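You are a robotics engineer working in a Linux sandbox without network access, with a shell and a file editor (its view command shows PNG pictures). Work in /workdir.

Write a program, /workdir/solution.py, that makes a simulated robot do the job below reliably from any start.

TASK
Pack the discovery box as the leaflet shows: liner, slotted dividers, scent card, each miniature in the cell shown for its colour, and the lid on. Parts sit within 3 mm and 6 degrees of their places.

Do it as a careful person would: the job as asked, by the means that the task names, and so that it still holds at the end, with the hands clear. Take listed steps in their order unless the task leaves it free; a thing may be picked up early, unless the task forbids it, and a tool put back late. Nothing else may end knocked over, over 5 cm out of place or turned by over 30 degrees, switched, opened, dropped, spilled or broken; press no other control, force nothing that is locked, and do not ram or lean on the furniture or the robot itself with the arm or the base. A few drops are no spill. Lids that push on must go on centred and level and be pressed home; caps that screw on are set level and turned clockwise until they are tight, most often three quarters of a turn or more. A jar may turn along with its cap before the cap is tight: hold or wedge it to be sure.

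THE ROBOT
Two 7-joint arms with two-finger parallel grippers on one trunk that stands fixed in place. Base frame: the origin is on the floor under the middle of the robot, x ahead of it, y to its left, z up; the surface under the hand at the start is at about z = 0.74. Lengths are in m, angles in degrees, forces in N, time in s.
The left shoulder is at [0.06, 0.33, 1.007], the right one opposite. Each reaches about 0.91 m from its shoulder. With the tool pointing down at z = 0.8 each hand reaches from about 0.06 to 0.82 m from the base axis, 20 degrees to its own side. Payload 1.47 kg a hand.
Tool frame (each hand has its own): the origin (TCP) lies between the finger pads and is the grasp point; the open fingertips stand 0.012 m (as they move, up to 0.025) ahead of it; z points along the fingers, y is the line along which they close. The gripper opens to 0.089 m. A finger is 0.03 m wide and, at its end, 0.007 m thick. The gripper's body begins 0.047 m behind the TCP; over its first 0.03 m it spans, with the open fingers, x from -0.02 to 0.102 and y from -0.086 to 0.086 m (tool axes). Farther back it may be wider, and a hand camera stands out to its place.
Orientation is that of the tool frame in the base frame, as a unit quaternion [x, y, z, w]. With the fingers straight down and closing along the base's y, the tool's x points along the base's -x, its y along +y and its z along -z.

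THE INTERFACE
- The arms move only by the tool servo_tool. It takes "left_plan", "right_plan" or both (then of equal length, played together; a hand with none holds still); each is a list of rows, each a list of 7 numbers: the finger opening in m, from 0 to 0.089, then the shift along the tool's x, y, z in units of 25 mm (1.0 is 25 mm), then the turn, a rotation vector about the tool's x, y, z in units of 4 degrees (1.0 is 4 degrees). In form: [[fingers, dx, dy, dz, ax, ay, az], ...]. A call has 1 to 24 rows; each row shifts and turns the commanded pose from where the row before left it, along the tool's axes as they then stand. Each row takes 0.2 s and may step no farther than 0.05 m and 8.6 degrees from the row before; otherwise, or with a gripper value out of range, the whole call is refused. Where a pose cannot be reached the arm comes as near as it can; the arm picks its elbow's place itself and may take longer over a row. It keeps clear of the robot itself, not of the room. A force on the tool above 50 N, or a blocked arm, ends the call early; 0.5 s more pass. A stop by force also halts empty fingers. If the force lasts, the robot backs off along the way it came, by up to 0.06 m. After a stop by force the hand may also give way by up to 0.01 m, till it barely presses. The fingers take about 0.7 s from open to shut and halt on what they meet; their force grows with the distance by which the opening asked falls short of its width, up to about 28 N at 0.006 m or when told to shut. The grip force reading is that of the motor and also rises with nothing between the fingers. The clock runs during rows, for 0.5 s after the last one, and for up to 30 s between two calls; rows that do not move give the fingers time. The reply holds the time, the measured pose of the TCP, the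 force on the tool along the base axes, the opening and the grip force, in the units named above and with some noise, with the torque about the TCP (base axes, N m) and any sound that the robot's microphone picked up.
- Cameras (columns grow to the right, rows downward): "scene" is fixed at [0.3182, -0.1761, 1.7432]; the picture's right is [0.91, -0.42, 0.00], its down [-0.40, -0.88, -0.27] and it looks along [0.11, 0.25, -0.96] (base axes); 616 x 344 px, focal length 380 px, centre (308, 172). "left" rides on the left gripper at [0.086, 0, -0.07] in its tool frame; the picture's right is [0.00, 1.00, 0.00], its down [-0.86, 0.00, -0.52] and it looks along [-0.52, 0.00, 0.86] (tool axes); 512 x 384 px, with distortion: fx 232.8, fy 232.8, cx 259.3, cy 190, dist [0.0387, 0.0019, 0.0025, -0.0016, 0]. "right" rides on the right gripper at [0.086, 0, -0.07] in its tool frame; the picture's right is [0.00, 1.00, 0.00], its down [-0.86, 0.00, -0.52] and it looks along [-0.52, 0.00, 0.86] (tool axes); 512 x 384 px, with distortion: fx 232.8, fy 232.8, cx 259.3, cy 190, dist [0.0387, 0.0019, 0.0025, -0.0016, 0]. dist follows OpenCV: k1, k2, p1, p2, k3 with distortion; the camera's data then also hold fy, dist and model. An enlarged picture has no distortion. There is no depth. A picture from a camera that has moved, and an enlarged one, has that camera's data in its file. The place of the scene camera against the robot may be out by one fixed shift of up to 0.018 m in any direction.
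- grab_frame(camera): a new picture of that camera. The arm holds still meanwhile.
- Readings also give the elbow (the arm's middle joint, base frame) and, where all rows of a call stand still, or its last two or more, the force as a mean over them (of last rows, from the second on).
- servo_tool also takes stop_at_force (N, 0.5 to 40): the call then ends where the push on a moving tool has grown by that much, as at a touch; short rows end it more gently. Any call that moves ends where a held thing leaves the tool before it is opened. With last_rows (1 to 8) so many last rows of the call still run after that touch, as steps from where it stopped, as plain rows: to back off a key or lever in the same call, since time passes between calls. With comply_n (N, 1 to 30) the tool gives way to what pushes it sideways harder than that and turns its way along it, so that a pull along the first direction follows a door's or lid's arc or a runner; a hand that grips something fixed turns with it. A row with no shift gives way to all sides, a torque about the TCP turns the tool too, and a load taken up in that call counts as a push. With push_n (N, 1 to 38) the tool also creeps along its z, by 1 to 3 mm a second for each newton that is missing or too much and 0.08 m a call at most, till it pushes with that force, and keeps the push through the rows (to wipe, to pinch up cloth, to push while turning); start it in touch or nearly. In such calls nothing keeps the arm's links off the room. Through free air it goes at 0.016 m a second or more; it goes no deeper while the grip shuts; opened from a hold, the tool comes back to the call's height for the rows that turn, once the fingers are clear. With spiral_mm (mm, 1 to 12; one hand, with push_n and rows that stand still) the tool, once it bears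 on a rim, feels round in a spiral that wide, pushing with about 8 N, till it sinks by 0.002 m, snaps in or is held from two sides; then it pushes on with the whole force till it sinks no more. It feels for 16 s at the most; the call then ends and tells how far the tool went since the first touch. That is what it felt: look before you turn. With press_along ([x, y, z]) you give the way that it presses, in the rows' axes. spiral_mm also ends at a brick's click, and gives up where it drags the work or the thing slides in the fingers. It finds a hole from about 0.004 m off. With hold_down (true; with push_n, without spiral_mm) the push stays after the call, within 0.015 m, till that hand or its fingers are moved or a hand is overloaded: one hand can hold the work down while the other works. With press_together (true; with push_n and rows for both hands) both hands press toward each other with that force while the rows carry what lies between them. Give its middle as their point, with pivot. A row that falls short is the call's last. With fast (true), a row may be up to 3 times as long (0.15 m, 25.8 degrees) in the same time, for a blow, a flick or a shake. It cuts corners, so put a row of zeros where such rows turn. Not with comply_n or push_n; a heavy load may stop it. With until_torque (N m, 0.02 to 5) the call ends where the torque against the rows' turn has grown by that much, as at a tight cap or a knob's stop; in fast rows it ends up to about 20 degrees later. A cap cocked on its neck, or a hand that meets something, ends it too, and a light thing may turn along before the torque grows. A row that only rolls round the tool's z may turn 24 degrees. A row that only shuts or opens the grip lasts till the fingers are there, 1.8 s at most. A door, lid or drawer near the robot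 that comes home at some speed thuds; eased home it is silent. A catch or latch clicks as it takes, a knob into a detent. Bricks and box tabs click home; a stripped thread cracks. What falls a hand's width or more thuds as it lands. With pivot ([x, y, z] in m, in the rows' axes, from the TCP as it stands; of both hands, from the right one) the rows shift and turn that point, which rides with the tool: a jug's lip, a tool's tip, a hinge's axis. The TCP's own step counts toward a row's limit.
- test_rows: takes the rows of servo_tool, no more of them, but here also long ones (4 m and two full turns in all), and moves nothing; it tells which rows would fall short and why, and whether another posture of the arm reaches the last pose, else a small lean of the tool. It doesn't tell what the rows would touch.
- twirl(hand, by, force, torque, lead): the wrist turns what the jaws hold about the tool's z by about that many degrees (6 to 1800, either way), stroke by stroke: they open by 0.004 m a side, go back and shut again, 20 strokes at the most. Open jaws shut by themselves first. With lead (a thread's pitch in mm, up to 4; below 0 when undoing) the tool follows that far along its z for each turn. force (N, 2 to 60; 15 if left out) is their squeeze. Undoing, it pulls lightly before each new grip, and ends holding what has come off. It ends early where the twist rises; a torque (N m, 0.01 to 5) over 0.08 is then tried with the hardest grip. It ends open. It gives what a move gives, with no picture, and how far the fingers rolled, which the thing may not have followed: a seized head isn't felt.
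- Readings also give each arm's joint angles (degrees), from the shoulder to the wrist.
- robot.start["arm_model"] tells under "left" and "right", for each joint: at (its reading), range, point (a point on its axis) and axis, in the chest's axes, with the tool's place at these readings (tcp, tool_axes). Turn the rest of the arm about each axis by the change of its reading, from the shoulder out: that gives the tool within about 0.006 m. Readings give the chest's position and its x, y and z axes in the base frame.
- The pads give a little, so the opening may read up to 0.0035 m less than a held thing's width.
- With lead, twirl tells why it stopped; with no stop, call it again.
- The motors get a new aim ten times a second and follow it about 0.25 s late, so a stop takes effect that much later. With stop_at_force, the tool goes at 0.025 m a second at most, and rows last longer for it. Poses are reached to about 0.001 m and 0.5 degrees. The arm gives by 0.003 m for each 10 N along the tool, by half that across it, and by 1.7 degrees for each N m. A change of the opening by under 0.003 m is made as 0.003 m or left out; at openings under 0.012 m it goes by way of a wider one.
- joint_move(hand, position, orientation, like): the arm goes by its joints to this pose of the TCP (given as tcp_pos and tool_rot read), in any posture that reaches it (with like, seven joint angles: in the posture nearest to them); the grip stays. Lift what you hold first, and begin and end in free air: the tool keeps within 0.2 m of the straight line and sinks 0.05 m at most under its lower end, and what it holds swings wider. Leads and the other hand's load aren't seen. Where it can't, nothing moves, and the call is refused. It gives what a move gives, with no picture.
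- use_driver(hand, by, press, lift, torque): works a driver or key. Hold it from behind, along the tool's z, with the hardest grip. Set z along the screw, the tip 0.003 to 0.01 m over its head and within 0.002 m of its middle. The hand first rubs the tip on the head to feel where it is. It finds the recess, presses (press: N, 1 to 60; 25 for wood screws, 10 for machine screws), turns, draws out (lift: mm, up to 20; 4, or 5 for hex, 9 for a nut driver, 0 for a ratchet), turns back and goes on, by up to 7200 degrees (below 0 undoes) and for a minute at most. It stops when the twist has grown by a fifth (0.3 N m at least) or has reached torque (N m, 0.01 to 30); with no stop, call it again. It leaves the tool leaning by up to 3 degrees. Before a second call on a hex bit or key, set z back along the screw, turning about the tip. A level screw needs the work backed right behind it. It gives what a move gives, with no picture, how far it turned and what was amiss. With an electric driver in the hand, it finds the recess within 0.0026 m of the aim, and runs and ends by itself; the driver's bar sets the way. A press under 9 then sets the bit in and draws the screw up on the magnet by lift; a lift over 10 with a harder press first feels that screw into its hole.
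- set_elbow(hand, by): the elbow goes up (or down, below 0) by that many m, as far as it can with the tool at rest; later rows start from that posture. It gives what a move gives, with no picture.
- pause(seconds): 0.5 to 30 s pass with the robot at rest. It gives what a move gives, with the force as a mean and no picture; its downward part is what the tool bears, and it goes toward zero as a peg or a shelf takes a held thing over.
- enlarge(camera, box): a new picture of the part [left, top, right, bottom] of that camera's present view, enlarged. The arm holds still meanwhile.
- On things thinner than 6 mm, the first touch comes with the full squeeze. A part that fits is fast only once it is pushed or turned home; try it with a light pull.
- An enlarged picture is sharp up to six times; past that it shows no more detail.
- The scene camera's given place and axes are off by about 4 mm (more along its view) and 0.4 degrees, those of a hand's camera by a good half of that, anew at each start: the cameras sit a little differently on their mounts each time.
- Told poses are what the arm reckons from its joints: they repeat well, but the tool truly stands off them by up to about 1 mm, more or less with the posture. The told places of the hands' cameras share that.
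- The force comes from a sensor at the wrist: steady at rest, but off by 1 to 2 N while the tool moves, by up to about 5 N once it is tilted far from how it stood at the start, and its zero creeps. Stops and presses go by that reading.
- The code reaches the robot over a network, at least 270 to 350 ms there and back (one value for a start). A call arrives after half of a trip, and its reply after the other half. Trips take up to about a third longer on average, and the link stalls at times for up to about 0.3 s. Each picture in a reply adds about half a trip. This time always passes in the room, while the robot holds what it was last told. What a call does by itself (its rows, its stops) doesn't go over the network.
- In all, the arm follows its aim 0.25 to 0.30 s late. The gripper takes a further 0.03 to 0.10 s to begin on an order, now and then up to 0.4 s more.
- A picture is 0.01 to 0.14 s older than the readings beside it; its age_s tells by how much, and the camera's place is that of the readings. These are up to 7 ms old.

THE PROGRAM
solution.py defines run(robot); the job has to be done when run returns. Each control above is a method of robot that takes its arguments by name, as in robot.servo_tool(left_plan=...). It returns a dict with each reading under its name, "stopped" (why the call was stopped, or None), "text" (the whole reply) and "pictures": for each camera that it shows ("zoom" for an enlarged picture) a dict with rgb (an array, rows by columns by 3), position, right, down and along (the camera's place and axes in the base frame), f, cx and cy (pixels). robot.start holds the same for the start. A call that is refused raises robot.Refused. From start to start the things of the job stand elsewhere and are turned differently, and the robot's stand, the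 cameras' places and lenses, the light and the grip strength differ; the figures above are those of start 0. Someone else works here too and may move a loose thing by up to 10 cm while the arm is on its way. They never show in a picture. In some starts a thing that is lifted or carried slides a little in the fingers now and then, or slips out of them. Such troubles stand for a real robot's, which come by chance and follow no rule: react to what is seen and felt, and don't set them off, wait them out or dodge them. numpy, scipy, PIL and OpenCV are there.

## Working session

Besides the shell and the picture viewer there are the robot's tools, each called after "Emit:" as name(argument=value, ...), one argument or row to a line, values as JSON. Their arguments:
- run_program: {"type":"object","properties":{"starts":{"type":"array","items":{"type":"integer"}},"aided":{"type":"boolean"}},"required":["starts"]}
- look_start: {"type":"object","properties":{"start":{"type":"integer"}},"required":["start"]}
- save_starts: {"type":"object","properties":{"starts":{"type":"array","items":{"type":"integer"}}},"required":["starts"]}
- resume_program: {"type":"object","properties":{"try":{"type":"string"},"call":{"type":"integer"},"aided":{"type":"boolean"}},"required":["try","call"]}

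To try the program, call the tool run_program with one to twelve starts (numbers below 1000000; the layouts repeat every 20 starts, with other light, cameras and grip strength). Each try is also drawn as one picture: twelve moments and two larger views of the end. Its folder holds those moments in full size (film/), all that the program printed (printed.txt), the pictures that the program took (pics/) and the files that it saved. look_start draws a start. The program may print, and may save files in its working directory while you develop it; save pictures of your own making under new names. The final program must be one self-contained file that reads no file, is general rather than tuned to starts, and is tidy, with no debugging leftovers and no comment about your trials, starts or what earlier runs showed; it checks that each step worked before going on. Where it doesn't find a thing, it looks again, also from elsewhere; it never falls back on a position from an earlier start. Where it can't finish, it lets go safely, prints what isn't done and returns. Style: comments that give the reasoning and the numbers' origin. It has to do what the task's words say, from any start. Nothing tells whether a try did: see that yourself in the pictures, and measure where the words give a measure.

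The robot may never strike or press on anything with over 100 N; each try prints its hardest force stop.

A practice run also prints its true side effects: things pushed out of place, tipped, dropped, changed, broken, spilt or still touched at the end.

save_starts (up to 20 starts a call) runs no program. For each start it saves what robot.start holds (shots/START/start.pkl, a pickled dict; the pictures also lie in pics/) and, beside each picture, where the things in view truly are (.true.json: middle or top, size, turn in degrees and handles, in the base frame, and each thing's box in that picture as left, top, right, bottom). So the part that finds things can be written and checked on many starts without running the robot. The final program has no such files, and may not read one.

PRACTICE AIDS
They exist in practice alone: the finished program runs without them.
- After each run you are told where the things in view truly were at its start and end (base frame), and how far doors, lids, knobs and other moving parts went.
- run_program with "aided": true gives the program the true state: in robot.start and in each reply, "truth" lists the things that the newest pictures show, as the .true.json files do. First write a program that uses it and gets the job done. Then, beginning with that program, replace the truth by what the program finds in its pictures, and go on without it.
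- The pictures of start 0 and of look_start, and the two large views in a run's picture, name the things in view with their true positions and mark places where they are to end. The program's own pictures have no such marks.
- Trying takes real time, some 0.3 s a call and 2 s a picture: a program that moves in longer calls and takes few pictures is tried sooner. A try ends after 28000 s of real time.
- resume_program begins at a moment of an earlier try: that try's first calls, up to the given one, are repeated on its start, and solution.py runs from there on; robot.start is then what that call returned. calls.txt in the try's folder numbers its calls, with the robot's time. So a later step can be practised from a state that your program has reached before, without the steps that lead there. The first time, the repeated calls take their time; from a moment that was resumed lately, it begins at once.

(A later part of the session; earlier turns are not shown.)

View /workdir/m.png

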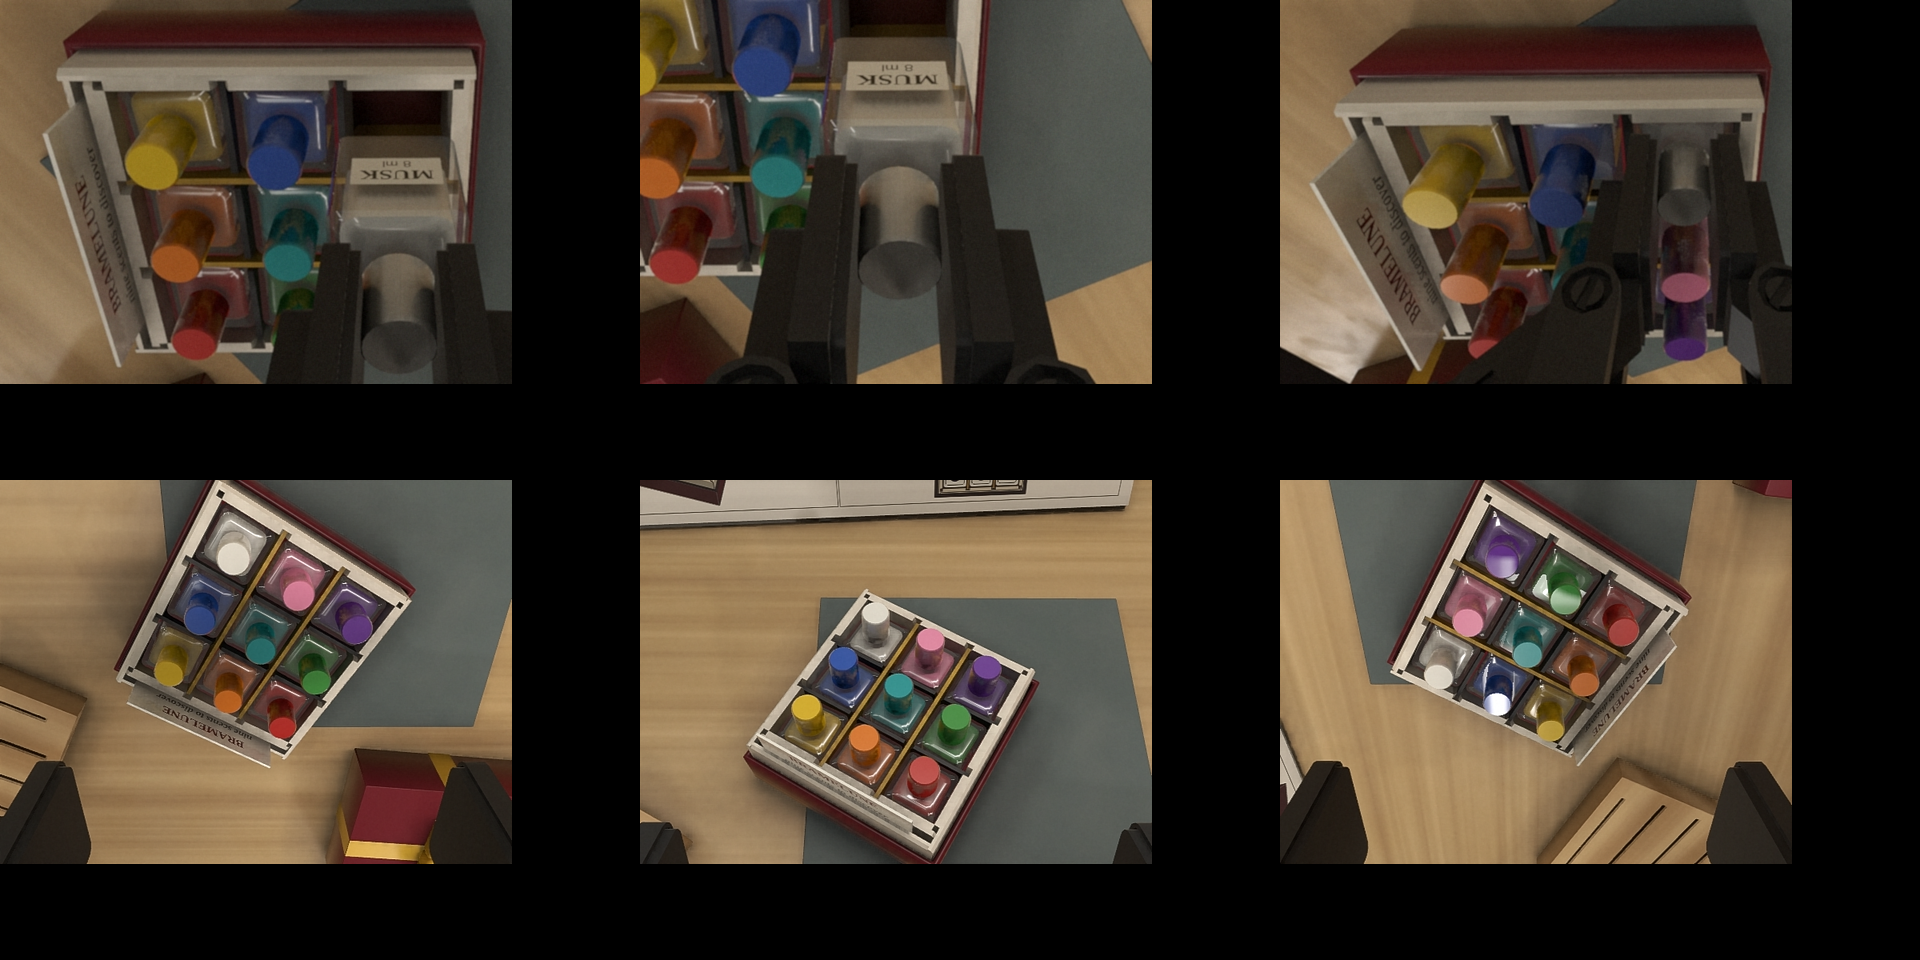

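```bash
cd /workdir && grep -n "^def \|^class \|^    def " src/c_vision.py && sed -n '/^class View/,/^def fit_turned/p' src/c_vision.py | head -260; cat src/dev_hooks.py | head -70; cat tools.py | head -40
```

```text
24:def wood_in(rgb):
31:class View:
35:    def __init__(self, picture, mount_error=np.eye(4), solids=(), wood=180 * WOOD):
52:    def eye(self):
55:    def project(self, points):
59:    def inside(self, pixels, margin=0):
63:    def sample(self, image, points):
68:    def open(self):
72:    def unhidden(self, solids):
81:    def balanced(self, rgb):
85:    def hsv(self):
89:def likeness(hsv, colour, shaded=False):
100:class TableMap:
104:    def __init__(self, views, low, high):
109:    def layer(self, colour, height):
123:    def slab(self, colour, allowed, width, top):
130:    def spot(self, shape, allowed, turns):
149:class Edges:
153:    def __init__(self, view, shape, T, reach):
180:    def rates(self, pivot):
185:    def votes(self, blur):
191:    def nearest(self, reach):
204:class Fit:
207:    def __init__(self, T, matched=0.0, count=0):
212:def moved_about(pivot, motion):
216:def search_grid(views, shape, T, pivot, spread):
237:def refine(views, shape, T, guess, spread, pivot):
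264:def fit(views, shape, guess, spread, pivot=None, thorough=True):
278:def fit_turned(views, shape, guesses, spread, pivot=None):
280:    def best_of(starts, thorough):
287:def fit_mount(views, shape, guess):
305:def colours_drawn(view, plan):
323:def colour_blobs(views, colour, points):
335:def cap_shows(views, colour, T):
347:class Patch:
351:    def __init__(self, view, point, colour):
360:    def scores(self, shape, R, shifts):
380:def fit_fallen(views, shape, point):
404:class ColourSpace:
409:    def __init__(self, views, middle, radius, cell, things, on_table):
424:    def layer(self, colour):
436:    def agreement(self, colour, points):
441:    def search(self, shape, apart):
469:def fit_loose(space, shape, seeds):
479:    def attempt(T, spread, thorough):
492:def slots_show(views, shape, T):
510:def heading_shows(views, T):
class View:
    """A picture without distortion, with the pose of its camera and the solids that are known
    to stand in the way."""

    def __init__(self, picture, mount_error=np.eye(4), solids=(), wood=180 * WOOD):
        self.rgb = picture["rgb"]
        self.focal = np.array([picture["f"], picture.get("fy", picture["f"])], float)
        self.centre = np.array([picture["cx"], picture["cy"]], float)
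        if picture.get("dist") is not None:
            K = np.array([[self.focal[0], 0, self.centre[0]], [0, self.focal[1], self.centre[1]],
                          [0, 0, 1]])
            self.rgb = cv2.undistort(self.rgb, K, np.array(picture["dist"], float))
        axes = np.column_stack([picture[k] for k in ("right", "down", "along")])
        self.told = pose(1000 * np.array(picture["position"]),
                         np.degrees(Rotation.from_matrix(axes).as_rotvec()))
        self.pose = self.told @ mount_error
        self.solids, self.wood = list(solids), wood
        self.smooth = cv2.GaussianBlur(self.rgb.astype(np.float32), (0, 0), 0.6)
        self.image = self.smooth * (180 / max(float(np.percentile(self.smooth.max(2), 85)), 20))

    @property
    def eye(self):
        return self.pose[:3, 3]

    def project(self, points):
        c = apply(inverse(self.pose), points)
        return c[..., :2] / np.maximum(c[..., 2:], 1) * self.focal + self.centre

    def inside(self, pixels, margin=0):
        size = np.array(self.rgb.shape[1::-1])
        return np.all((pixels >= margin) & (pixels <= size - 1 - margin), axis=-1)

    def sample(self, image, points):
        """The image's values at an array (rows x columns x 3) of points."""
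        return cv2.remap(image, self.project(points).astype(np.float32), None, cv2.INTER_LINEAR)

    @cached_property
    def open(self):
        """1 where the picture shows the room rather than the hand or what it holds."""
        return cv2.erode(self.unhidden(self.solids), np.ones((5, 5)))

    def unhidden(self, solids):
        """1 where the picture shows none of the solids."""
        height, width = self.rgb.shape[:2]
        pixels = np.dstack(np.meshgrid(np.arange(1, width, 3), np.arange(1, height, 3)))
        rays = np.dstack([(pixels - self.centre) / self.focal, np.ones(pixels.shape[:2])])
        free = ~hidden(apply(self.pose, 600 * rays.reshape(-1, 3)), self.eye, solids)
        free = cv2.resize(free.reshape(rays.shape[:2]).astype(np.float32), (width, height))
        return cv2.erode(free * self.rgb.any(2), np.ones((3, 3)))

    def balanced(self, rgb):
        return cv2.cvtColor((rgb * WOOD / self.wood).astype(np.float32), cv2.COLOR_RGB2HSV)

    @cached_property
    def hsv(self):
        return self.balanced(self.smooth)


def likeness(hsv, colour, shaded=False):
    """From 0 to 1, how well pixels have a colour; the borders of its ranges are soft. The ranges
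    are for faces that look up; `shaded` lets in flanks too, except where they would be just grey."""
    middle, reach, palest, deepest, darkest, lightest = COLOURS[colour]
    darkest *= 1 if not shaded else 0.75 if colour == "white" else 0.4
    hue, saturation, value = np.moveaxis(hsv, -1, 0)
    margins = [(reach - abs(wrap(hue - middle))) / 4, (saturation - palest) / 0.08,
               (deepest - saturation) / 0.08, (value - darkest) / 0.1, (lightest - value) / 0.1]
    return np.clip(np.minimum.reduce(margins) + 0.5, 0, 1).astype(np.float32)


class TableMap:
    """Views laid over each other on a level grid, to spot things by their colour patterns."""
    cell = 2.0

    def __init__(self, views, low, high):
        self.views, self.layers = views, {}
        x, y = np.meshgrid(*(np.arange(a, b, self.cell) for a, b in zip(low, high)))
        self.points = np.dstack([x, y, np.full(x.shape, TABLE)])

    def layer(self, colour, height):
        """In what share of the views the points at this height have the colour."""
        if (colour, height) not in self.layers:
            points, total, seen = self.points + height * Z, 0, 0
            for view in self.views:
                # Glare pales what is seen from straight above, and flat views smear it.
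                slope = np.linalg.norm((points - view.eye)[..., :2], axis=2) / (view.eye[2] - TABLE)
                weight = np.interp(slope, (0.1, 0.3, 1, 1.5), (0.3, 1, 1, 0))
                weight *= view.sample(view.open, points)
                total += weight * view.sample(likeness(view.hsv, colour), points)
                seen += weight
            self.layers[colour, height] = (total / np.maximum(seen, 0.2)).astype(np.float32)
        return self.layers[colour, height]

    def slab(self, colour, allowed, width, top):
        """The rectangle round all stretches of a colour that have this width, as (shape, pose)."""
        wide = ndimage.binary_opening((self.layer(colour, 0) > 0.7) & allowed,
                                      np.ones(2 * [int(width / self.cell)]))
        middle, size, yaw = cv2.minAreaRect(self.points[wide][:, :2].astype(np.float32))
        return Slab(size), upright(*middle, TABLE + top, yaw)

    def spot(self, shape, allowed, turns):
        """The pose where the shape's pattern fits best, and its score: about 1 for a clear find."""
        reach = np.ceil((np.abs(shape.extent[:, 0]).max() * 1.2 + 35) / self.cell)
        x, y = np.meshgrid(*2 * [np.arange(-reach, reach + 1) * self.cell])
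        best = (None, -np.inf)
        for yaw in turns:
            cos, sin = np.cos(np.radians(yaw)), np.sin(np.radians(yaw))
            kernels = {}
            for weight, colour, height, region in shape.pattern:
                mask = region(cos * x + sin * y, cos * y - sin * x)
                kernels[colour, height] = kernels.get((colour, height), 0) + weight * mask / mask.sum()
            score = sum(cv2.filter2D(self.layer(*key), -1, kernel) for key, kernel in kernels.items())
            score[~allowed] = -np.inf
            cell = np.unravel_index(score.argmax(), score.shape)
            if score[cell] > best[1]:
                best = (upright(*self.points[cell], yaw), score[cell])
        return best


class Edges:
    """The visible edge samples of a shape at pose T in one view, and the contrast that the
    picture shows across each of them, up to `reach` mm to either side."""

    def __init__(self, view, shape, T, reach):
        table = np.array(shape.outline(apply(inverse(T), view.eye))).reshape(-1, 12)
        points = apply(T, table[:, :3])
        along, inward = table[:, 3:6] @ T[:3, :3].T, table[:, 6:9] @ T[:3, :3].T
        across = unit(np.cross(along, points - view.eye))
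        across *= np.where(np.sum(across * inward, 1) < 0, -1, 1)[:, None]
        points -= across * table[:, 11:]
        solids = view.solids + [(T, solid) for solid in shape.solids]
        keep = view.inside(view.project(points), 4) & ~hidden(points, view.eye, solids)
        self.points, self.across, table = points[keep], across[keep], table[keep]
        self.view, self.count = view, int(keep.sum())
        if not self.count:
            return
        self.pixel = np.median(apply(inverse(view.pose), self.points)[:, 2]) / view.focal[0]
        self.step = self.pixel / 2
        half = int(reach / self.step) + 4
        self.offsets = np.arange(-half + 1, half) * self.step
        line = self.points[:, None] + np.outer(np.arange(-half, half + 1), self.step)[None] \
            * self.across[:, None]
        profile = sum(view.sample(view.image, line + k * self.pixel * along[keep][:, None])
                      for k in (-1.5, 0, 1.5)) / 3
        slope = profile[:, 2:] - profile[:, :-2]
        self.contrast = np.linalg.norm(slope, axis=2) / 1.7
        for index, mixes in enumerate(CHANNEL_MIX.values()):
            rows = table[:, 9] == index
            self.contrast[rows] = (slope[rows] @ np.transpose(mixes)).max(2) * table[rows, 10:11]

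    def rates(self, pivot):
        """How far each sample moves across its edge per mm and degree of motion about `pivot`."""
        turn = np.radians(np.cross(self.points - pivot[:3, 3], self.across))
        return np.hstack([self.across @ pivot[:3, :3], turn @ pivot[:3, :3]])

    def votes(self, blur):
        """Contrast squashed to 0..1, so that no strong stray edge outvotes several true ones."""
        strength = np.maximum(self.contrast, 0)
        votes = ndimage.maximum_filter1d(strength / (strength + 8), 1 + 2 * int(blur / self.step), 1)
        return ndimage.gaussian_filter1d(votes, max(0.5 * blur / self.step, 0.5), 1)

    def nearest(self, reach):
        """Offset to each sample's best edge, and whether it stands out from the grain."""
        c = self.contrast
        peak = np.zeros(c.shape, bool)
        peak[:, 1:-1] = (c[:, 1:-1] >= c[:, 2:]) & (c[:, 1:-1] > c[:, :-2]) & (c[:, 1:-1] > 2.5)
        merit = peak * np.sqrt(np.abs(c)) * np.exp(-(self.offsets / reach) ** 2)
        j = np.clip(merit.argmax(1), 1, c.shape[1] - 2)
        rows = np.arange(self.count)
        left, top, right = c[rows, j - 1], c[rows, j], c[rows, j + 1]
        fine = np.clip(0.5 * (left - right) / np.minimum(left - 2 * top + right, -1e-6), -1, 1)
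        return self.offsets[j] + fine * self.step, peak[rows, j]


class Fit:
    """A fitted pose; `matched` is the share of the outline that lies on edges in the pictures."""

    def __init__(self, T, matched=0.0, count=0):
        self.pose, self.matched, self.count = T, matched, count
        self.merit = matched * count / (count + 20)  # a few samples match too easily


def moved_about(pivot, motion):
    return pivot @ pose(motion[:3], motion[3:]) @ inverse(pivot)


def search_grid(views, shape, T, pivot, spread):
    """The best start for a fit, from a grid over the three least certain freedoms."""
    seen = [e for e in (Edges(view, shape, T, 0) for view in views) if e.count]
    if not seen:
        return T
    lever = np.percentile(np.abs(np.vstack([e.rates(pivot) for e in seen])), 85, axis=0)
    span = 2.5 * spread * lever
    blur = max(span.max() / 10, 0.4)
    axes = [np.zeros(1)] * 6
    for k in np.argsort(-span)[:3]:
        axes[k] = np.linspace(-2.5, 2.5, 1 + 2 * int(np.ceil(1.5 * span[k] / blur))) * spread[k]
    grid = np.array(list(itertools.product(*axes)))
    score = np.zeros(len(grid))
    for edges in (Edges(e.view, shape, T, 2.5 * span.max() + 1) for e in seen):
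        votes = edges.votes(blur)
        for rates, row in zip(edges.rates(pivot), votes):
            score += np.interp(grid @ rates, edges.offsets, row, left=0, right=0)
    score *= 1 - 0.01 * np.sum((grid / spread) ** 2, 1)
    return moved_about(pivot, grid[score.argmax()]) @ T


def refine(views, shape, T, guess, spread, pivot):
    """Pull the outline from T onto the nearest edges, with ever shorter reach."""
    for reach in (2.0, 1.4, 1.0, 0.7, 0.5, 0.5):
        rates, offsets, scales, count = [], [], [], 0
        for view in views:
            scale = max(reach, 2 * np.linalg.norm(T[:3, 3] - view.eye) / view.focal[0])
            edges = Edges(view, shape, T, 1.5 * scale)
            count += edges.count
            if edges.count:
                offset, found = edges.nearest(scale)
                rates.append(edges.rates(pivot)[found])
                offsets.append(offset[found])
                scales.append(np.full(found.sum(), scale))
        if count < 8:
            return Fit(guess)
        J, offset, scale = np.vstack(rates), np.concatenate(offsets), np.concatenate(scales)
        so_far = inverse(pivot) @ T @ inverse(guess) @ pivot
        state, motion = np.r_[so_far[:3, 3], turn_of(so_far)], np.zeros(6)
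        for _ in range(4):
            # Neighbouring samples err together, so each counts as good to 0.7 only.
            weight = 1 / (0.7 * (1 + (2 * (offset - J @ motion) / scale) ** 2)) ** 2
            motion = np.linalg.solve(J.T @ (J * weight[:, None]) + np.diag(spread ** -2.0),
                                     J.T @ (weight * offset) - state / spread ** 2)
        T = moved_about(pivot, motion) @ T
    return Fit(T, np.sum(np.abs(offset - J @ motion) < 0.6 * scale) / count, count / len(views))


def fit(views, shape, guess, spread, pivot=None, thorough=True):
    """Fit a shape's outline to the views. `spread` is how far (one sigma, in shift and turn about
    `pivot`) the true pose may be from the guess."""
    spread = np.array(spread, float)
    pivot = guess if pivot is None else pivot
    best = refine(views, shape, search_grid(views, shape, guess, pivot, spread), guess, spread, pivot)
    # A rim has two edges, and a side may have caught on the wrong one: shake it loose.
    for shake in np.vstack([np.diag(spread), -np.diag(spread)]) * 2:
        if thorough and best.matched < 0.95:
            other = refine(views, shape, moved_about(pivot, shake) @ best.pose, guess, spread, pivot)
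            best = other if other.merit > best.merit + 0.02 else best
    return best


def fit_turned(views, shape, guesses, spread, pivot=None):

# ======================= development hooks (not part of the final program)
import pickle, os, time as _time
_N=[0]; _LOG=[]
def _log(*a):
    with open('log.txt','a') as f: _print(*a,file=f)
_print=print
def print(*a,**k):
    _print(*a,**k); _log('>>',*a)
def overlay(view,shape,T,im=None):
    if im is None: im=view.rgb[:,:,::-1].copy()
    e=Edges(view,shape,T,1.5)
    if e.count:
        sc=max(0.5,2*e.pixel)
        off,found=e.nearest(sc)
        for u,o,f in zip(view.project(e.points),off,found):
            cv2.circle(im,tuple((u*16).astype(int).tolist()),12,(0,255,0) if f and abs(o)<0.6*sc else (255,0,255),-1,cv2.LINE_AA,4)
    return im
def fmt(T): return f'[{T[0,3]:.1f} {T[1,3]:.1f} {T[2,3]:.1f} yaw {yaw_of(T):.1f} tilt {min(tilt_of(T),180-tilt_of(T)):.1f}]' if T is not None else 'None'
def fmt6(D): return np.round(np.r_[D[:3,3],turn_of(D)],2).tolist()
_CALL=[0]; _DEPTH=[0]; _TRUTH=[None]
def _flush(): pass
def _save(kind,r,views,shape,guess,spread,pivot,note=''):
    _N[0]+=1; nm=type(shape).__name__; pv=guess if pivot is None else pivot
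    if r.pose is None: return
    _log(f'   {kind}{_N[0]:03d} {nm} m={r.matched:.2f} n={r.count:.0f} {fmt(r.pose)} d={fmt6(inverse(pv)@r.pose@inverse(guess)@pv)} {note}')
    os.makedirs('fits',exist_ok=True)
    if kind=='fallen': nm='Fallen'
    cv2.imwrite(f'fits/{_N[0]:03d}_{nm}.jpg',np.hstack([overlay(v,shape,r.pose) for v in views[-3:]]),[1,88])
    attrs={k:v for k,v in vars(shape).items() if k in('length','colour')}; attrs['n']=len(getattr(shape,'plates',[]))
    pickle.dump(dict(views=[dict(rgb=cv2.imencode('.jpg',v.rgb,[1,97,cv2.IMWRITE_JPEG_SAMPLING_FACTOR,cv2.IMWRITE_JPEG_SAMPLING_FACTOR_444])[1],focal=v.focal,centre=v.centre,told=v.told,pose=v.pose,solids=v.solids,wood=v.wood) for v in views],shape=type(shape).__name__,attrs=attrs,guess=guess,spread=spread,pivot=pivot,result=r.pose,matched=r.matched,truth=_TRUTH[0]),open(f'fits/{_N[0]:03d}_{nm}.pkl','wb'))
def _outer(f,after):
    def g(*a,**k):
        _DEPTH[0]+=1
        try: r=f(*a,**k)
        finally: _DEPTH[0]-=1
        if not _DEPTH[0]: after(r,*a,**k)
        return r
    return g
def _tr(shape):
    return [f"TRUE {t['centre']} yaw {t['yaw']} tilt {t['tilt']}" for t in (_TRUTH[0] or []) if t['name']==getattr(shape,'colour','')+' miniature']
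fit=_outer(fit,lambda r,views,shape,guess,spread,pivot=None,thorough=True:_save('fit',r,views,shape,guess,spread,pivot))
fit_turned=_outer(fit_turned,lambda r,views,shape,guesses,spread,pivot=None:_save('fit',r,views,shape,min(guesses,key=lambda g:difference(g,r.pose)[1]),spread,pivot))
fit_fallen=_outer(fit_fallen,lambda r,views,shape,point:_save('fallen',r,views,shape,pose(point),None,None,f'mid {apply(r.pose,(0,0,28)).round(0)} axis {r.pose[:3,2].round(2)} {_tr(shape)}'))
fit_mount=_outer(fit_mount,lambda r,views,shape,guess:_log(f'   mount {len(views)}',(fmt6(r[0])[:3],fmt(r[1])) if r else None))
def _loose(r,space,shape,seeds):
    _save('loose',r,space.views,shape,r.pose,None,None,f'merit {r.merit:.2f} mid {apply(r.pose,shape.extent.mean(0)).round(0)} slots {slots_show(space.views,shape,r.pose) if shape.slotted else 0:.2f}')
fit_loose=_outer(fit_loose,_loose)
_feel=Arm.feel_to
def feel_to(self,goal,force,step):
    f0=self.force; q0=np.array(self.reading[self.side+'_torque']); z0=self.aim[2,3]; r=_feel(self,goal,force,step)
    _log(f'   feel {self.side[0]} {z0:.0f}>{goal[2,3]:.0f} short={r:.1f} err={np.round(self.pose[:3,3]-goal[:3,3],1).tolist()} dF={np.round(self.force-f0,1).tolist()} dQ={np.round((np.array(self.reading[self.side+'_torque'])-q0)@self.pose[:3,:3],2).tolist()} gap={self.gap:.1f} c{_CALL[0]}')
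    return r
Arm.feel_to=feel_to
_spot=TableMap.spot
def spot(self,shape,allowed,turns):
    _flush(); T,s=_spot(self,shape,allowed,turns); _log(f'   spot {type(shape).__name__} {getattr(shape,"colour","")} {s:.2f} {fmt(T)}'); return T,s
TableMap.spot=spot
def _trace(name):
    f=getattr(Packer,name)
    def g(self,*a,**k):
        _flush()
        _log(name,*[x.name if isinstance(x,Thing) else x.side if isinstance(x,Arm) else '' for x in a],f'c{_CALL[0]}',*[f'j={[round(j) for j in x.joints]} {fmt(x.pose)}' for x in a if isinstance(x,Arm)])
        try: return f(self,*a,**k)
        finally: _flush()
    setattr(Packer,name,g)
for _n in _TRACE if '_TRACE' in globals() else ('overview','locate','locate_miniature','locate_fallen','examine_fallen','hand_over','examine','calibrate','read_leaflet','pick','set_down','put_aside','pack','press','line_up','check_cells','pack_level','rescue_card','unhook','shove','scoop','clear_away'):
    if hasattr(Packer,_n): _trace(_n)
_plan=Packer.plan
def plan(self,thing,seat):
import numpy as np, cv2, pickle
from scipy.spatial.transform import Rotation as Rot
from lib0 import project
def load(f): return pickle.load(open(f,'rb'))
def ortho(pic,o,ex,ey,xr,yr,res=0.0002,grid=0.01):
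    xs=np.arange(xr[0],xr[1],res); ys=np.arange(yr[1],yr[0],-res)
    X,Y=np.meshgrid(xs,ys)
    P=np.array(o)+X.reshape(-1,1)*np.array(ex)+Y.reshape(-1,1)*np.array(ey)
    uv=project(pic,P).reshape(*X.shape,2).astype(np.float32)
    im=cv2.remap(pic['rgb'][:,:,::-1].copy(),uv[...,0],uv[...,1],cv2.INTER_CUBIC)
    if grid:
        for g in np.arange(-0.3,0.3,grid):
            c=int(round((g-xr[0])/res)); r=int(round((yr[1]-g)/res))
            if 0<=c<len(xs): im[::3,c]=(255,255,0); cv2.putText(im,f'{g*1000:.0f}',(c+1,10),0,0.35,(0,255,255))
            if 0<=r<len(ys): im[r,::3]=(255,255,0); cv2.putText(im,f'{g*1000:.0f}',(1,r-1),0,0.35,(0,255,255))
    return im
def ax(yaw): 
    a=np.radians(yaw); return np.array([np.cos(a),np.sin(a),0]),np.array([-np.sin(a),np.cos(a),0])
```

```bash
cd /workdir && cat src/d_arm.py
```

```text
# ---------------------------------------------------------------- the arms

OPEN = 88.8
CARRY = TABLE + 165  # the TCP's height in transit: a held part clears all on the table by 25
REST_JOINTS = [-15, -40, 0, 136, 0, 84, -15]  # elbow up, hand down, all rolls near their middle


def hand_blocks(gap):
    """The gripper's body, its camera and its fingers in the tool frame, each with the numbers of
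    points that stand for it."""
    inner, tip = gap / 2, finger_tip(gap)
    blocks = [(block((-35, 35), (-65, 65), (-160, -45)), (5, 6, 7)),
              (block((60, 112), (-22, 22), (-100, -63)), (3, 3, 2))]
    for s in (-1, 1):
        blocks += [(block((-15, 15), (s * inner, s * (inner + 7.5)), (tip - 30, tip)), (6, 2, 6)),
                   (block((-8, 8), (s * inner, s * (inner + 14)), (tip - 30, tip - 6)), (3, 2, 4))]
    return blocks


@cache
def hand_points(gap):
    return np.array([point for solid, counts in hand_blocks(gap)
                     for point in itertools.product(*map(np.linspace, *solid, counts))])


def hands_fit(A, gap_a, B, gap_b):
    """Whether two hands at these poses stay 8 clear of each other."""
    points = apply(inverse(A) @ B, hand_points(gap_b))
    return all(np.maximum(low - points, points - high).max(1).min() > 8
               for (low, high), _ in hand_blocks(gap_a))


class Arm:
    def __init__(self, robot, side):
        self.robot, self.side, self.reading = robot, side, robot.start
        self.aim = self.pose  # the controller's commanded pose, from which rows count
        self.opening = OPEN
        self.load, self.load_width = None, 0.0
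        self.mishaps = []  # tool poses that it did not get to
        self.lens = View(robot.start["pictures"][side])
        self.wood = self.lens.wood
        self.lens_distortion = robot.start["pictures"][side].get("dist", np.zeros(5))
        self.mount = inverse(self.pose) @ self.lens.told
        self.mount_error = np.eye(4)
        model = robot.start["arm_model"][side]
        joints = 1000 * np.array(model["point"])
        self.shoulder = joints[0] + 1000 * np.array(robot.start["chest position"])
        self.stretch = np.linalg.norm(joints[3] - joints[0]) + np.linalg.norm(joints[4] - joints[3])
        roll_axis, to_tcp = np.array(model["axis"][6]), 1000 * np.array(model["tcp"]) - joints[4]
        self.hand_length = abs(to_tcp @ roll_axis)
        self.wrist_offset = np.linalg.norm(np.cross(to_tcp, roll_axis))
        self.mirror = 1 if side == "left" else -1
        self.rest = tool_down((330, 400 * self.mirror, TABLE + 320), 180)

    # --- readings

    @property
    def pose(self):
        T = pose(1000 * np.array(self.reading[self.side + "_tcp_pos"]))
        T[:3, :3] = Rotation.from_quat(self.reading[self.side + "_tool_rot"]).as_matrix()
        return T

    @property
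    def gap(self):
        return 1000 * self.reading[self.side + "_finger_gap"]

    @property
    def joints(self):
        return self.reading[self.side + "_joint angles"]

    @property
    def force(self):
        return np.array(self.reading[self.side + "_contact_force"])

    def solids(self):
        """Pads, ribs and links of the fingers and the gripper's body, each 1 oversize."""
        inner, tip = self.gap / 2 - 0.5, finger_tip(self.gap) + 1
        blocks = [block((-32, 32), (-70, 70), (-160, -40))]
        for s in (-1, 1):
            blocks += [block((-16, 16), (s * inner, s * (inner + 8.5)), (-20, tip)),
                       block((-9, 9), (s * inner, s * (inner + 15)), (-20, tip - 5)),
                       block((-15, 15), (s * inner, s * (inner + 55)), (-47, tip - 40))]
        return [(self.pose, b) for b in blocks]

    # --- what the arm can reach

    def bearing(self, T):
        return np.degrees(np.arctan2(T[1, 3] - self.shoulder[1], T[0, 3] - self.shoulder[0]))

    def slack(self, T):
        """How far the arm is from fully stretched with the tool at T, or from folding up against
        itself or the trunk; the latter bounds are those that test_rows gives."""
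        wrist = T[:3, 3] - self.hand_length * T[:3, 2] - self.shoulder
        ahead = wrist @ T[:3, 2]
        aside = np.linalg.norm(wrist - ahead * T[:3, 2])
        return min(self.stretch - np.hypot(ahead, aside - self.wrist_offset),
                   np.hypot(*wrist[:2]) - 190 + 0.45 * min(wrist[2], 0), wrist[0] - 110, T[0, 3] - 210)

    def roll(self, T):
        """The last joint's angle at T with the elbow up: zero with the camera facing outward."""
        return self.mirror * wrap(yaw_of(T) - self.bearing(T) - 180)

    # --- moving

    def play(self, poses, opening=None, **options):
        """Run through the poses. Returns why the robot stopped early, or None."""
        self.opening = self.opening if opening is None else min(opening, OPEN)
        for first in range(0, len(poses), 24):
            rows, before = [], self.aim
            for T in poses[first:first + 24]:
                step = inverse(before) @ T
                rows.append([float(v) for v in (self.opening / 1000, *step[:3, 3] / 25,
                                                *turn_of(step) / 4)])
                before = T
            self.reading = self.robot.servo_tool(**{self.side + "_plan": rows}, **options)
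            self.aim = before
            if self.reading["stopped"]:
                self.aim = self.pose
            self.check_load()
            if self.reading["stopped"]:
                return self.reading["stopped"]
        return None

    def check_load(self):
        """A load that is lost between two calls shows only in the fingers having shut."""
        if self.load and (self.gap < max(self.load_width - 8, 0.5)
                          or "left the tool" in (self.reading["stopped"] or "")):
            thing = self.load
            self.let_go(None)
            thing.pose = upright(*thing.pose[:2, 3], TABLE, yaw_of(thing.pose))  # to be sought there
            raise Trouble(f"the {thing.name} slipped out of the fingers")

    def take(self, thing, local):
        thing.carrier, thing.local, self.load, self.load_width = self, local, thing, self.gap

    def let_go(self, carrier):
        self.load.ride_on(carrier)
        self.load = None

    @property
    def twist(self):
        """The shoulder's and forearm's rolls wind up on servo moves; their limit is 175."""
        if self.joints[5] < 20:  # once the wrist is past straight, it may come back the wrong way
            return 175
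        return max(abs(self.joints[0]), abs(self.joints[2]), 1.5 * abs(self.joints[4]))

    def untwist(self):
        """Go to the rest posture by the joints. If there is no way from here, there may be one
        next time."""
        with contextlib.suppress(self.robot.Refused):
            self.reading = self.robot.joint_move(
                hand=self.side, position=list(self.rest[:3, 3] / 1000), like=REST_JOINTS,
                orientation=list(Rotation.from_matrix(self.rest[:3, :3]).as_quat()))
            self.aim = self.pose
            self.check_load()

    def follow_reading(self, share):
        """Correct the reckoned commanded pose by part of what the arm reports."""
        error = inverse(self.aim) @ self.pose
        self.aim = self.aim @ pose(share * error[:3, 3], share * turn_of(error))

    def settle(self):
        """The arm creeps on by up to 1 after a move has ended; wait for that."""
        self.reading = self.robot.pause(seconds=0.5)
        self.check_load()
        self.follow_reading(0.5)

    def path(self, start, goal, roll, speed):
        """Rows from start to goal that ease in and out, turning the way the last joint allows."""
        swing = wrap(self.bearing(goal) - self.bearing(start))
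        turn = min((wrap(yaw_of(goal) - yaw_of(start)) + k for k in (-360, 0, 360)),
                   key=lambda d: abs(roll + self.mirror * (d - swing)) + 0.05 * abs(d))
        turned = upright(yaw=turn) @ start
        lean = turn_of(inverse(turned) @ goal)
        shift = goal[:3, 3] - start[:3, 3]
        # Easing peaks at 1.5 times the mean step; a row may turn 8.6 degrees.
        count = int(max(np.linalg.norm(shift) / speed, (abs(turn) + np.linalg.norm(lean)) / 5.5)) + 2
        poses = []
        for t in np.arange(1, count + 1) / count:
            t = t * t * (3 - 2 * t)
            T = upright(yaw=t * turn) @ start @ pose(turn=t * lean)
            T[:3, 3] = start[:3, 3] + t * shift
            poses.append(T)
        return poses, roll + self.mirror * (turn - swing)

    def move(self, *goals, opening=None, speed=30.0):
        """Go through free air to each goal in turn."""
        poses, start, roll = [], self.aim, self.joints[6]
        for goal in goals:
            if max(difference(start, goal)) > 0.05 or not poses:
                more, roll = self.path(start, goal, roll, speed)
                poses, start = poses + more, goal
        stopped = self.play(poses, opening)
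        off, turned = difference(self.pose, goals[-1])
        if stopped or off > 4 or turned > 2:
            self.aim = self.pose
            raise Short(f"the {self.side} hand did not arrive ({stopped or f'{off:.0f} mm short'})")
        self.follow_reading(0.5)

    def feel_to(self, goal, force, step):
        """A straight move that ends at a touch. The stop comes 0.25 s late, so rows of `step` mm
        add about 4 N per mm. Returns how far short of the goal the hand ended."""
        start = self.aim
        count = max(1, int(np.ceil(difference(start, goal)[0] / step)))
        whole = inverse(start) @ goal
        poses = [start @ pose(t * whole[:3, 3], t * turn_of(whole))
                 for t in np.arange(1, count + 1) / count]
        stopped = self.play(poses, stop_at_force=force)
        short = (goal[:3, 3] - self.pose[:3, 3]) @ unit(goal[:3, 3] - start[:3, 3])
        return max(short, 0.01) if stopped else 0.0

    def grip(self, opening):
        self.play([self.aim], opening)

    # --- the hand's camera

    def looking_at(self, point, distance, yaw, lean):
        """The tool pose that has `point` a little above the middle of the picture, clear of the
        fingers: the camera looks 31 degrees off their direction, the point lies 27 off."""
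        T = tool_down((0, 0, 0), yaw, lean)
        ray = np.array([-np.sin(np.radians(27)), 0, np.cos(np.radians(27))])
        T[:3, 3] = point - apply(T, self.mount[:3, 3] + distance * ray)
        return T

    def picture(self, points=None):
        """A new picture, enlarged as far as it goes while it still holds the points."""
        height, width = self.lens.rgb.shape[:2]
        if points is not None:
            seen = apply(inverse(self.pose @ self.mount @ self.mount_error), points)
            flat = seen[:, :2] / np.maximum(seen[:, 2:], 1)
            radial = 1 + self.lens_distortion[0] * np.minimum(np.sum(flat ** 2, 1, keepdims=True), 2)
            pixels = np.clip(flat * radial * self.lens.focal + self.lens.centre, 0, (width, height))
            low, high = pixels.min(0), pixels.max(0)
            half = np.array([width, height]) / 2 * max(*(high - low) / (width, height), 1 / 6)
            middle = np.clip((low + high) / 2, half, (width, height) - half)
            if half[0] < 0.43 * width:
                box = [int(round(v)) for v in (*(middle - half), *(middle + half))]
                reply = self.robot.enlarge(camera=self.side, box=box)
                return View(reply["pictures"]["zoom"], self.mount_error, self.solids(), self.wood)
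        picture = self.robot.grab_frame(camera=self.side)["pictures"][self.side]
        wood = wood_in(picture["rgb"])
        self.wood = self.wood if wood is None else wood
        return View(picture, self.mount_error, self.solids(), self.wood)
```

```bash
cd /workdir && sed -n 278,345p src/c_vision.py; sed -n 1,100p src/b_shapes.py; tail -45 runs/085_start1214/calls.txt | cut -c1-150; cat runs/085_start1214/pics/457_zoom.json; ls -d runs/0[5-9]* | sed 's/_start.*//' | uniq -c | tr '\n' ' '
```

```text
def fit_turned(views, shape, guesses, spread, pivot=None):
    """The best fit from several guesses. Each gets a thorough try only if a quick one is unclear."""
    def best_of(starts, thorough):
        return max((fit(views, shape, T, spread, pivot, thorough) for T in starts),
                   key=lambda result: result.merit)
    best = best_of([best_of(guesses, False).pose], True)
    return best if best.matched > 0.9 else best_of([best.pose, *guesses], True)


def fit_mount(views, shape, guess):
    """The offset of the camera that took the views of a thing on the table or the mat, and the
    thing's place; None if they disagree. Each view alone puts the thing off by that offset,
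    turned as the camera was."""
    alone = [fit([view], shape, guess, (3, 3, 3, 1, 1, 1.5)) for view in views]
    good = [(view, result.pose) for view, result in zip(views, alone) if result.matched > 0.8]
    if len(good) < 4:
        return None
    # Least squares for the place and the offset; each equation is divided by its sigma.
    rows = [np.hstack([np.eye(3), -view.pose[:3, :3]]) for view, _ in good]
    rows = np.vstack(rows + [np.eye(6)[3:] / 3.5, np.eye(6)[2:3] / 0.7])
    values = np.concatenate([T[:3, 3] for _, T in good] + [np.zeros(3), [(TABLE + 1) / 0.7]])
    solution = np.linalg.lstsq(rows, values, rcond=None)[0]
    if np.abs(rows @ solution - values)[:-4].max() > 2:
        return None
    return pose(solution[3:]), upright(*solution[:3], yaw_of(good[0][1]))


def colours_drawn(view, plan):
    """The cells' colours in the leaflet's drawing round the pose `plan`; None if they are unclear.
    The drawing has the card at the top, and the box is its only wide, closed dark frame."""
    x, z = np.meshgrid(*2 * [np.arange(-58, 58, 0.25)])
    sheet = view.sample(view.smooth, apply(plan, np.dstack([x, 0 * x, z])))
    paper = np.percentile(sheet, 65, (0, 1))
    box = ndimage.minimum_filter(ndimage.binary_fill_holes(sheet[..., 1] < 0.55 * paper[1]), 81)
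    if not box.any():
        return None
    low, high = np.argwhere(box).min(0) - 40, np.argwhere(box).max(0) + 40
    dots = (low + high + (np.array(CELLS) - (0, Liner.offset))[:, ::-1] / Box.half[::-1] * (high - low)) / 2
    rgb = np.array([sheet[i - 5:i + 6, j - 5:j + 6].mean((0, 1)) for i, j in dots.astype(int)])
    hsv = cv2.cvtColor((1.2 * rgb[None] / paper).astype(np.float32), cv2.COLOR_RGB2HSV)[0]
    match = np.array([likeness(hsv, colour) for colour in SCENTS]).T
    cells, colours = optimize.linear_sum_assignment(-match)
    return [SCENTS[k] for k in colours] if np.sort(match[cells, colours])[1] > 0.5 else None


def colour_blobs(views, colour, points):
    """For a solid grid of points 3 apart, how well the views agree on a small blob of a colour."""
    shares, seen = [], 0
    flat = points.reshape(len(points), -1, 3)
    for view in views:
        open_ = view.sample(view.open, flat)
        shares.append(open_ * view.sample(likeness(view.hsv, colour), flat) + 0.3 * (1 - open_))
        seen += open_
    hull = (np.prod(shares, 0) ** (2 / len(views)) * (seen > 1.5)).reshape(points.shape[:3])
    return ndimage.gaussian_filter(hull, 2.5) - 1.5 * ndimage.gaussian_filter(hull, 8)


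def cap_shows(views, colour, T):
    """From 0 to 1, how well the two best views show a colour where the cap of a miniature at T
    would be; glare or the card may spoil a third. A lit cap is up to 1.55 times as bright as the
    wood, so a channel that is burnt out is also tried at values up to that."""
    points, shares = apply(T, [list(itertools.product((-3, 3), (-3, 3), (48, 54)))]), []
    for view in views:
        rgb, levels = view.sample(view.smooth, points), np.linspace(0.9, 1.55, 6)[:, None, None]
        hsv = view.balanced(np.maximum(rgb, (rgb > 248) * levels * view.wood))
        shares.append(likeness(hsv, colour, True).mean(1).max())
    return sum(sorted(shares)[-2:]) / 2

# ---------------------------------------------------------------- the parts of the kit
# Their sizes were measured by fitting these outlines to close-ups from several sides.

def edge(start, end, inward, channel, sign=1, radius=0.0, step=2.5):
    """Sample points along an edge. `inward` points to the part's side of it, where the picture's
    `channel` is higher (sign 1), lower (-1) or just different (0). With a radius, the line is the
    axis of a rounding, whose outline depends on the view."""
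    start, end = np.array(start, float), np.array(end, float)
    count = max(1, round(np.linalg.norm(end - start) / step))
    along = unit(end - start)
    return [(*(start + (end - start) * (i + 0.5) / count), *along, *inward,
             CHANNELS.index(channel), sign, radius) for i in range(count)]


def placed(T, outline, eye):
    """The edges of outline(eye) for something that stands at T."""
    R = T[:3, :3]
    return [(*apply(T, e[:3]), *R @ e[3:6], *R @ e[6:9], *e[9:])
            for e in outline(apply(inverse(T), eye))]


def four_sides(eye, one_side):
    """The edges of one_side(k, eye), which describes side k as if it faced +y, on all sides."""
    return [e for k in range(4)
            for e in placed(upright(yaw=90 * k), lambda local: one_side(k, local), eye)]


def walls(outer, inner, height):
    """Four walls from the outer and inner (x low, x high, y low, y high)."""
    return [block((outer[0], inner[0]), outer[2:], (0, height)),
            block((inner[1], outer[1]), outer[2:], (0, height)),
            block(outer[:2], (outer[2], inner[2]), (0, height)),
            block(outer[:2], (inner[3], outer[3]), (0, height))]


def square_ring(inner, outer):
    return lambda x, y: (np.maximum(abs(x), abs(y)) >= inner) & (np.maximum(abs(x), abs(y)) < outer)


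def round_ring(inner, outer):
    return lambda x, y: (np.hypot(x, y) >= inner) & (np.hypot(x, y) < outer)


def strips(x_from, x_to, y_middles, half_width):
    """Strips along x, on both sides of the y axis."""
    return lambda x, y: ((abs(x) >= x_from) & (abs(x) < x_to)
                         & np.any([abs(y - middle) < half_width for middle in y_middles], 0))


class Shape:
    """A kind of part, with its origin under its middle.

    extent        the block that holds it
    solids        blocks that hide what lies behind them
    outline(eye)  the edges that show from `eye`, for measuring its pose
    pattern       (weight, colours, height, region) terms by which it is spotted on the table
    grips(lean)   tool poses that hold it; the fingers then read `width`"""

    turns = range(0, 90, 4)  # headings at which the pattern is tried
    guesses = (0, 90)  # further turns that only the outline can tell apart
    symmetry = 2  # in how many headings it looks and fits the same
    spread = (2, 2, 1.2, 1, 1, 2)  # of a spotted pose; it may stand on the edge of the 2 mm mat
    leans = (0,)  # of the fingers that hold it; a lean adds reach
    seating_lean = 0  # up to which it can go straight into its seat
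    mouth = 40.0  # how far above home its foot meets the seat: the liner's height
    peek = (0, 0, 0)  # where it hovers, in the tool's axes, while it and its seat are measured
    wide = False  # so wide that it hides its seat when it is right over it
    slotted = 0
    push = 3.0  # N with which it is set home
    loose = 0  # up to what height above home it may be let go, to be pressed home afterwards
    colours = ()  # those that could be taken for another part's
    least_upright = 0.5  # cosine of the tilt up to which it is sought after a fall

    @cached_property
    def marks(self):
        """The pattern as (weight, colour, points), to try it in any attitude."""
        x, y = np.random.default_rng(0).uniform(-80, 80, (2, 3000))
        return [(weight, colour, np.c_[x, y, np.full(len(x), height)][region(x, y)][:40])
                for weight, colour, height, region in self.pattern]

    @property
    def bulk(self):
        """The blocks that a hand must keep out of."""
        return self.solids

    def span(self, grip):
        """What the fingers read when they hold it by this grip."""
        return self.width

    def beyond(self, grip):
        """How much deeper than the grip the fingers may feel their way."""
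        return 0

    def reach_down(self, grip):
        """How far below its top the fingertips are."""
        return self.height - apply(grip, [(x, 0, finger_tip(self.width)) for x in (-15, 15)])[:, 2].min()

    def suits(self, grip):
        """Whether it can be set into its seat by this grip."""
        return True
391 976.9 s servo_tool
392 978.3 s pause
393 978.6 s enlarge
394 980.3 s enlarge
395 981.8 s servo_tool
396 983.0 s servo_tool
397 984.3 s pause
398 989.2 s servo_tool
399 993.0 s servo_tool
400 995.9 s servo_tool
401 996.2 s enlarge
402 998.6 s servo_tool
403 1000.1 s servo_tool
404 1005.8 s servo_tool
405 1010.8 s servo_tool
406 1011.2 s enlarge
407 1015.0 s servo_tool
408 1015.3 s enlarge
409 1019.6 s servo_tool
410 1024.4 s servo_tool
411 1024.8 s enlarge
412 1029.8 s servo_tool
413 1034.5 s servo_tool
414 1034.8 s enlarge
415 1041.4 s servo_tool
416 1044.4 s servo_tool
417 1045.7 s servo_tool
418 1047.7 s servo_tool
419 1052.6 s servo_tool
420 1053.9 s pause
421 1054.3 s enlarge
422 1056.0 s servo_tool
423 1057.2 s servo_tool
424 1058.6 s pause
425 1063.7 s servo_tool
426 1064.9 s servo_tool
427 1068.8 s servo_tool
428 1070.0 s servo_tool
429 1071.5 s servo_tool
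430 1076.8 s servo_tool
431 1081.3 s servo_tool
432 1081.6 s enlarge
433 1085.2 s servo_tool
434 1085.6 s enlarge
435 1090.0 s servo_tool
{"position": [0.6429, 0.0509, 1.0012], "right": [-0.0034, -1.0, 0.0007], "down": [-0.8553, 0.0033, 0.5182], "along": [-0.5182, 0.0011, -0.8553], "f": 468.3, "cx": 252.9, "cy": 214.2, "age_s": 0.028}      1 runs/050       4 runs/051       4 runs/052       3 runs/053       1 runs/054       1 runs/055       3 runs/056       1 runs/057       1 runs/058       3 runs/059       2 runs/060       2 runs/061       3 runs/062      12 runs/063       4 runs/064       1 runs/065       4 runs/066       1 runs/067       1 runs/068       4 runs/069       6 runs/070       1 runs/071       1 runs/072       1 runs/073       1 runs/074       1 runs/075       1 runs/076       1 runs/077       1 runs/078       8 runs/079       1 runs/080       1 runs/081       1 runs/082       1 runs/083       8 runs/084      12 runs/085 
```

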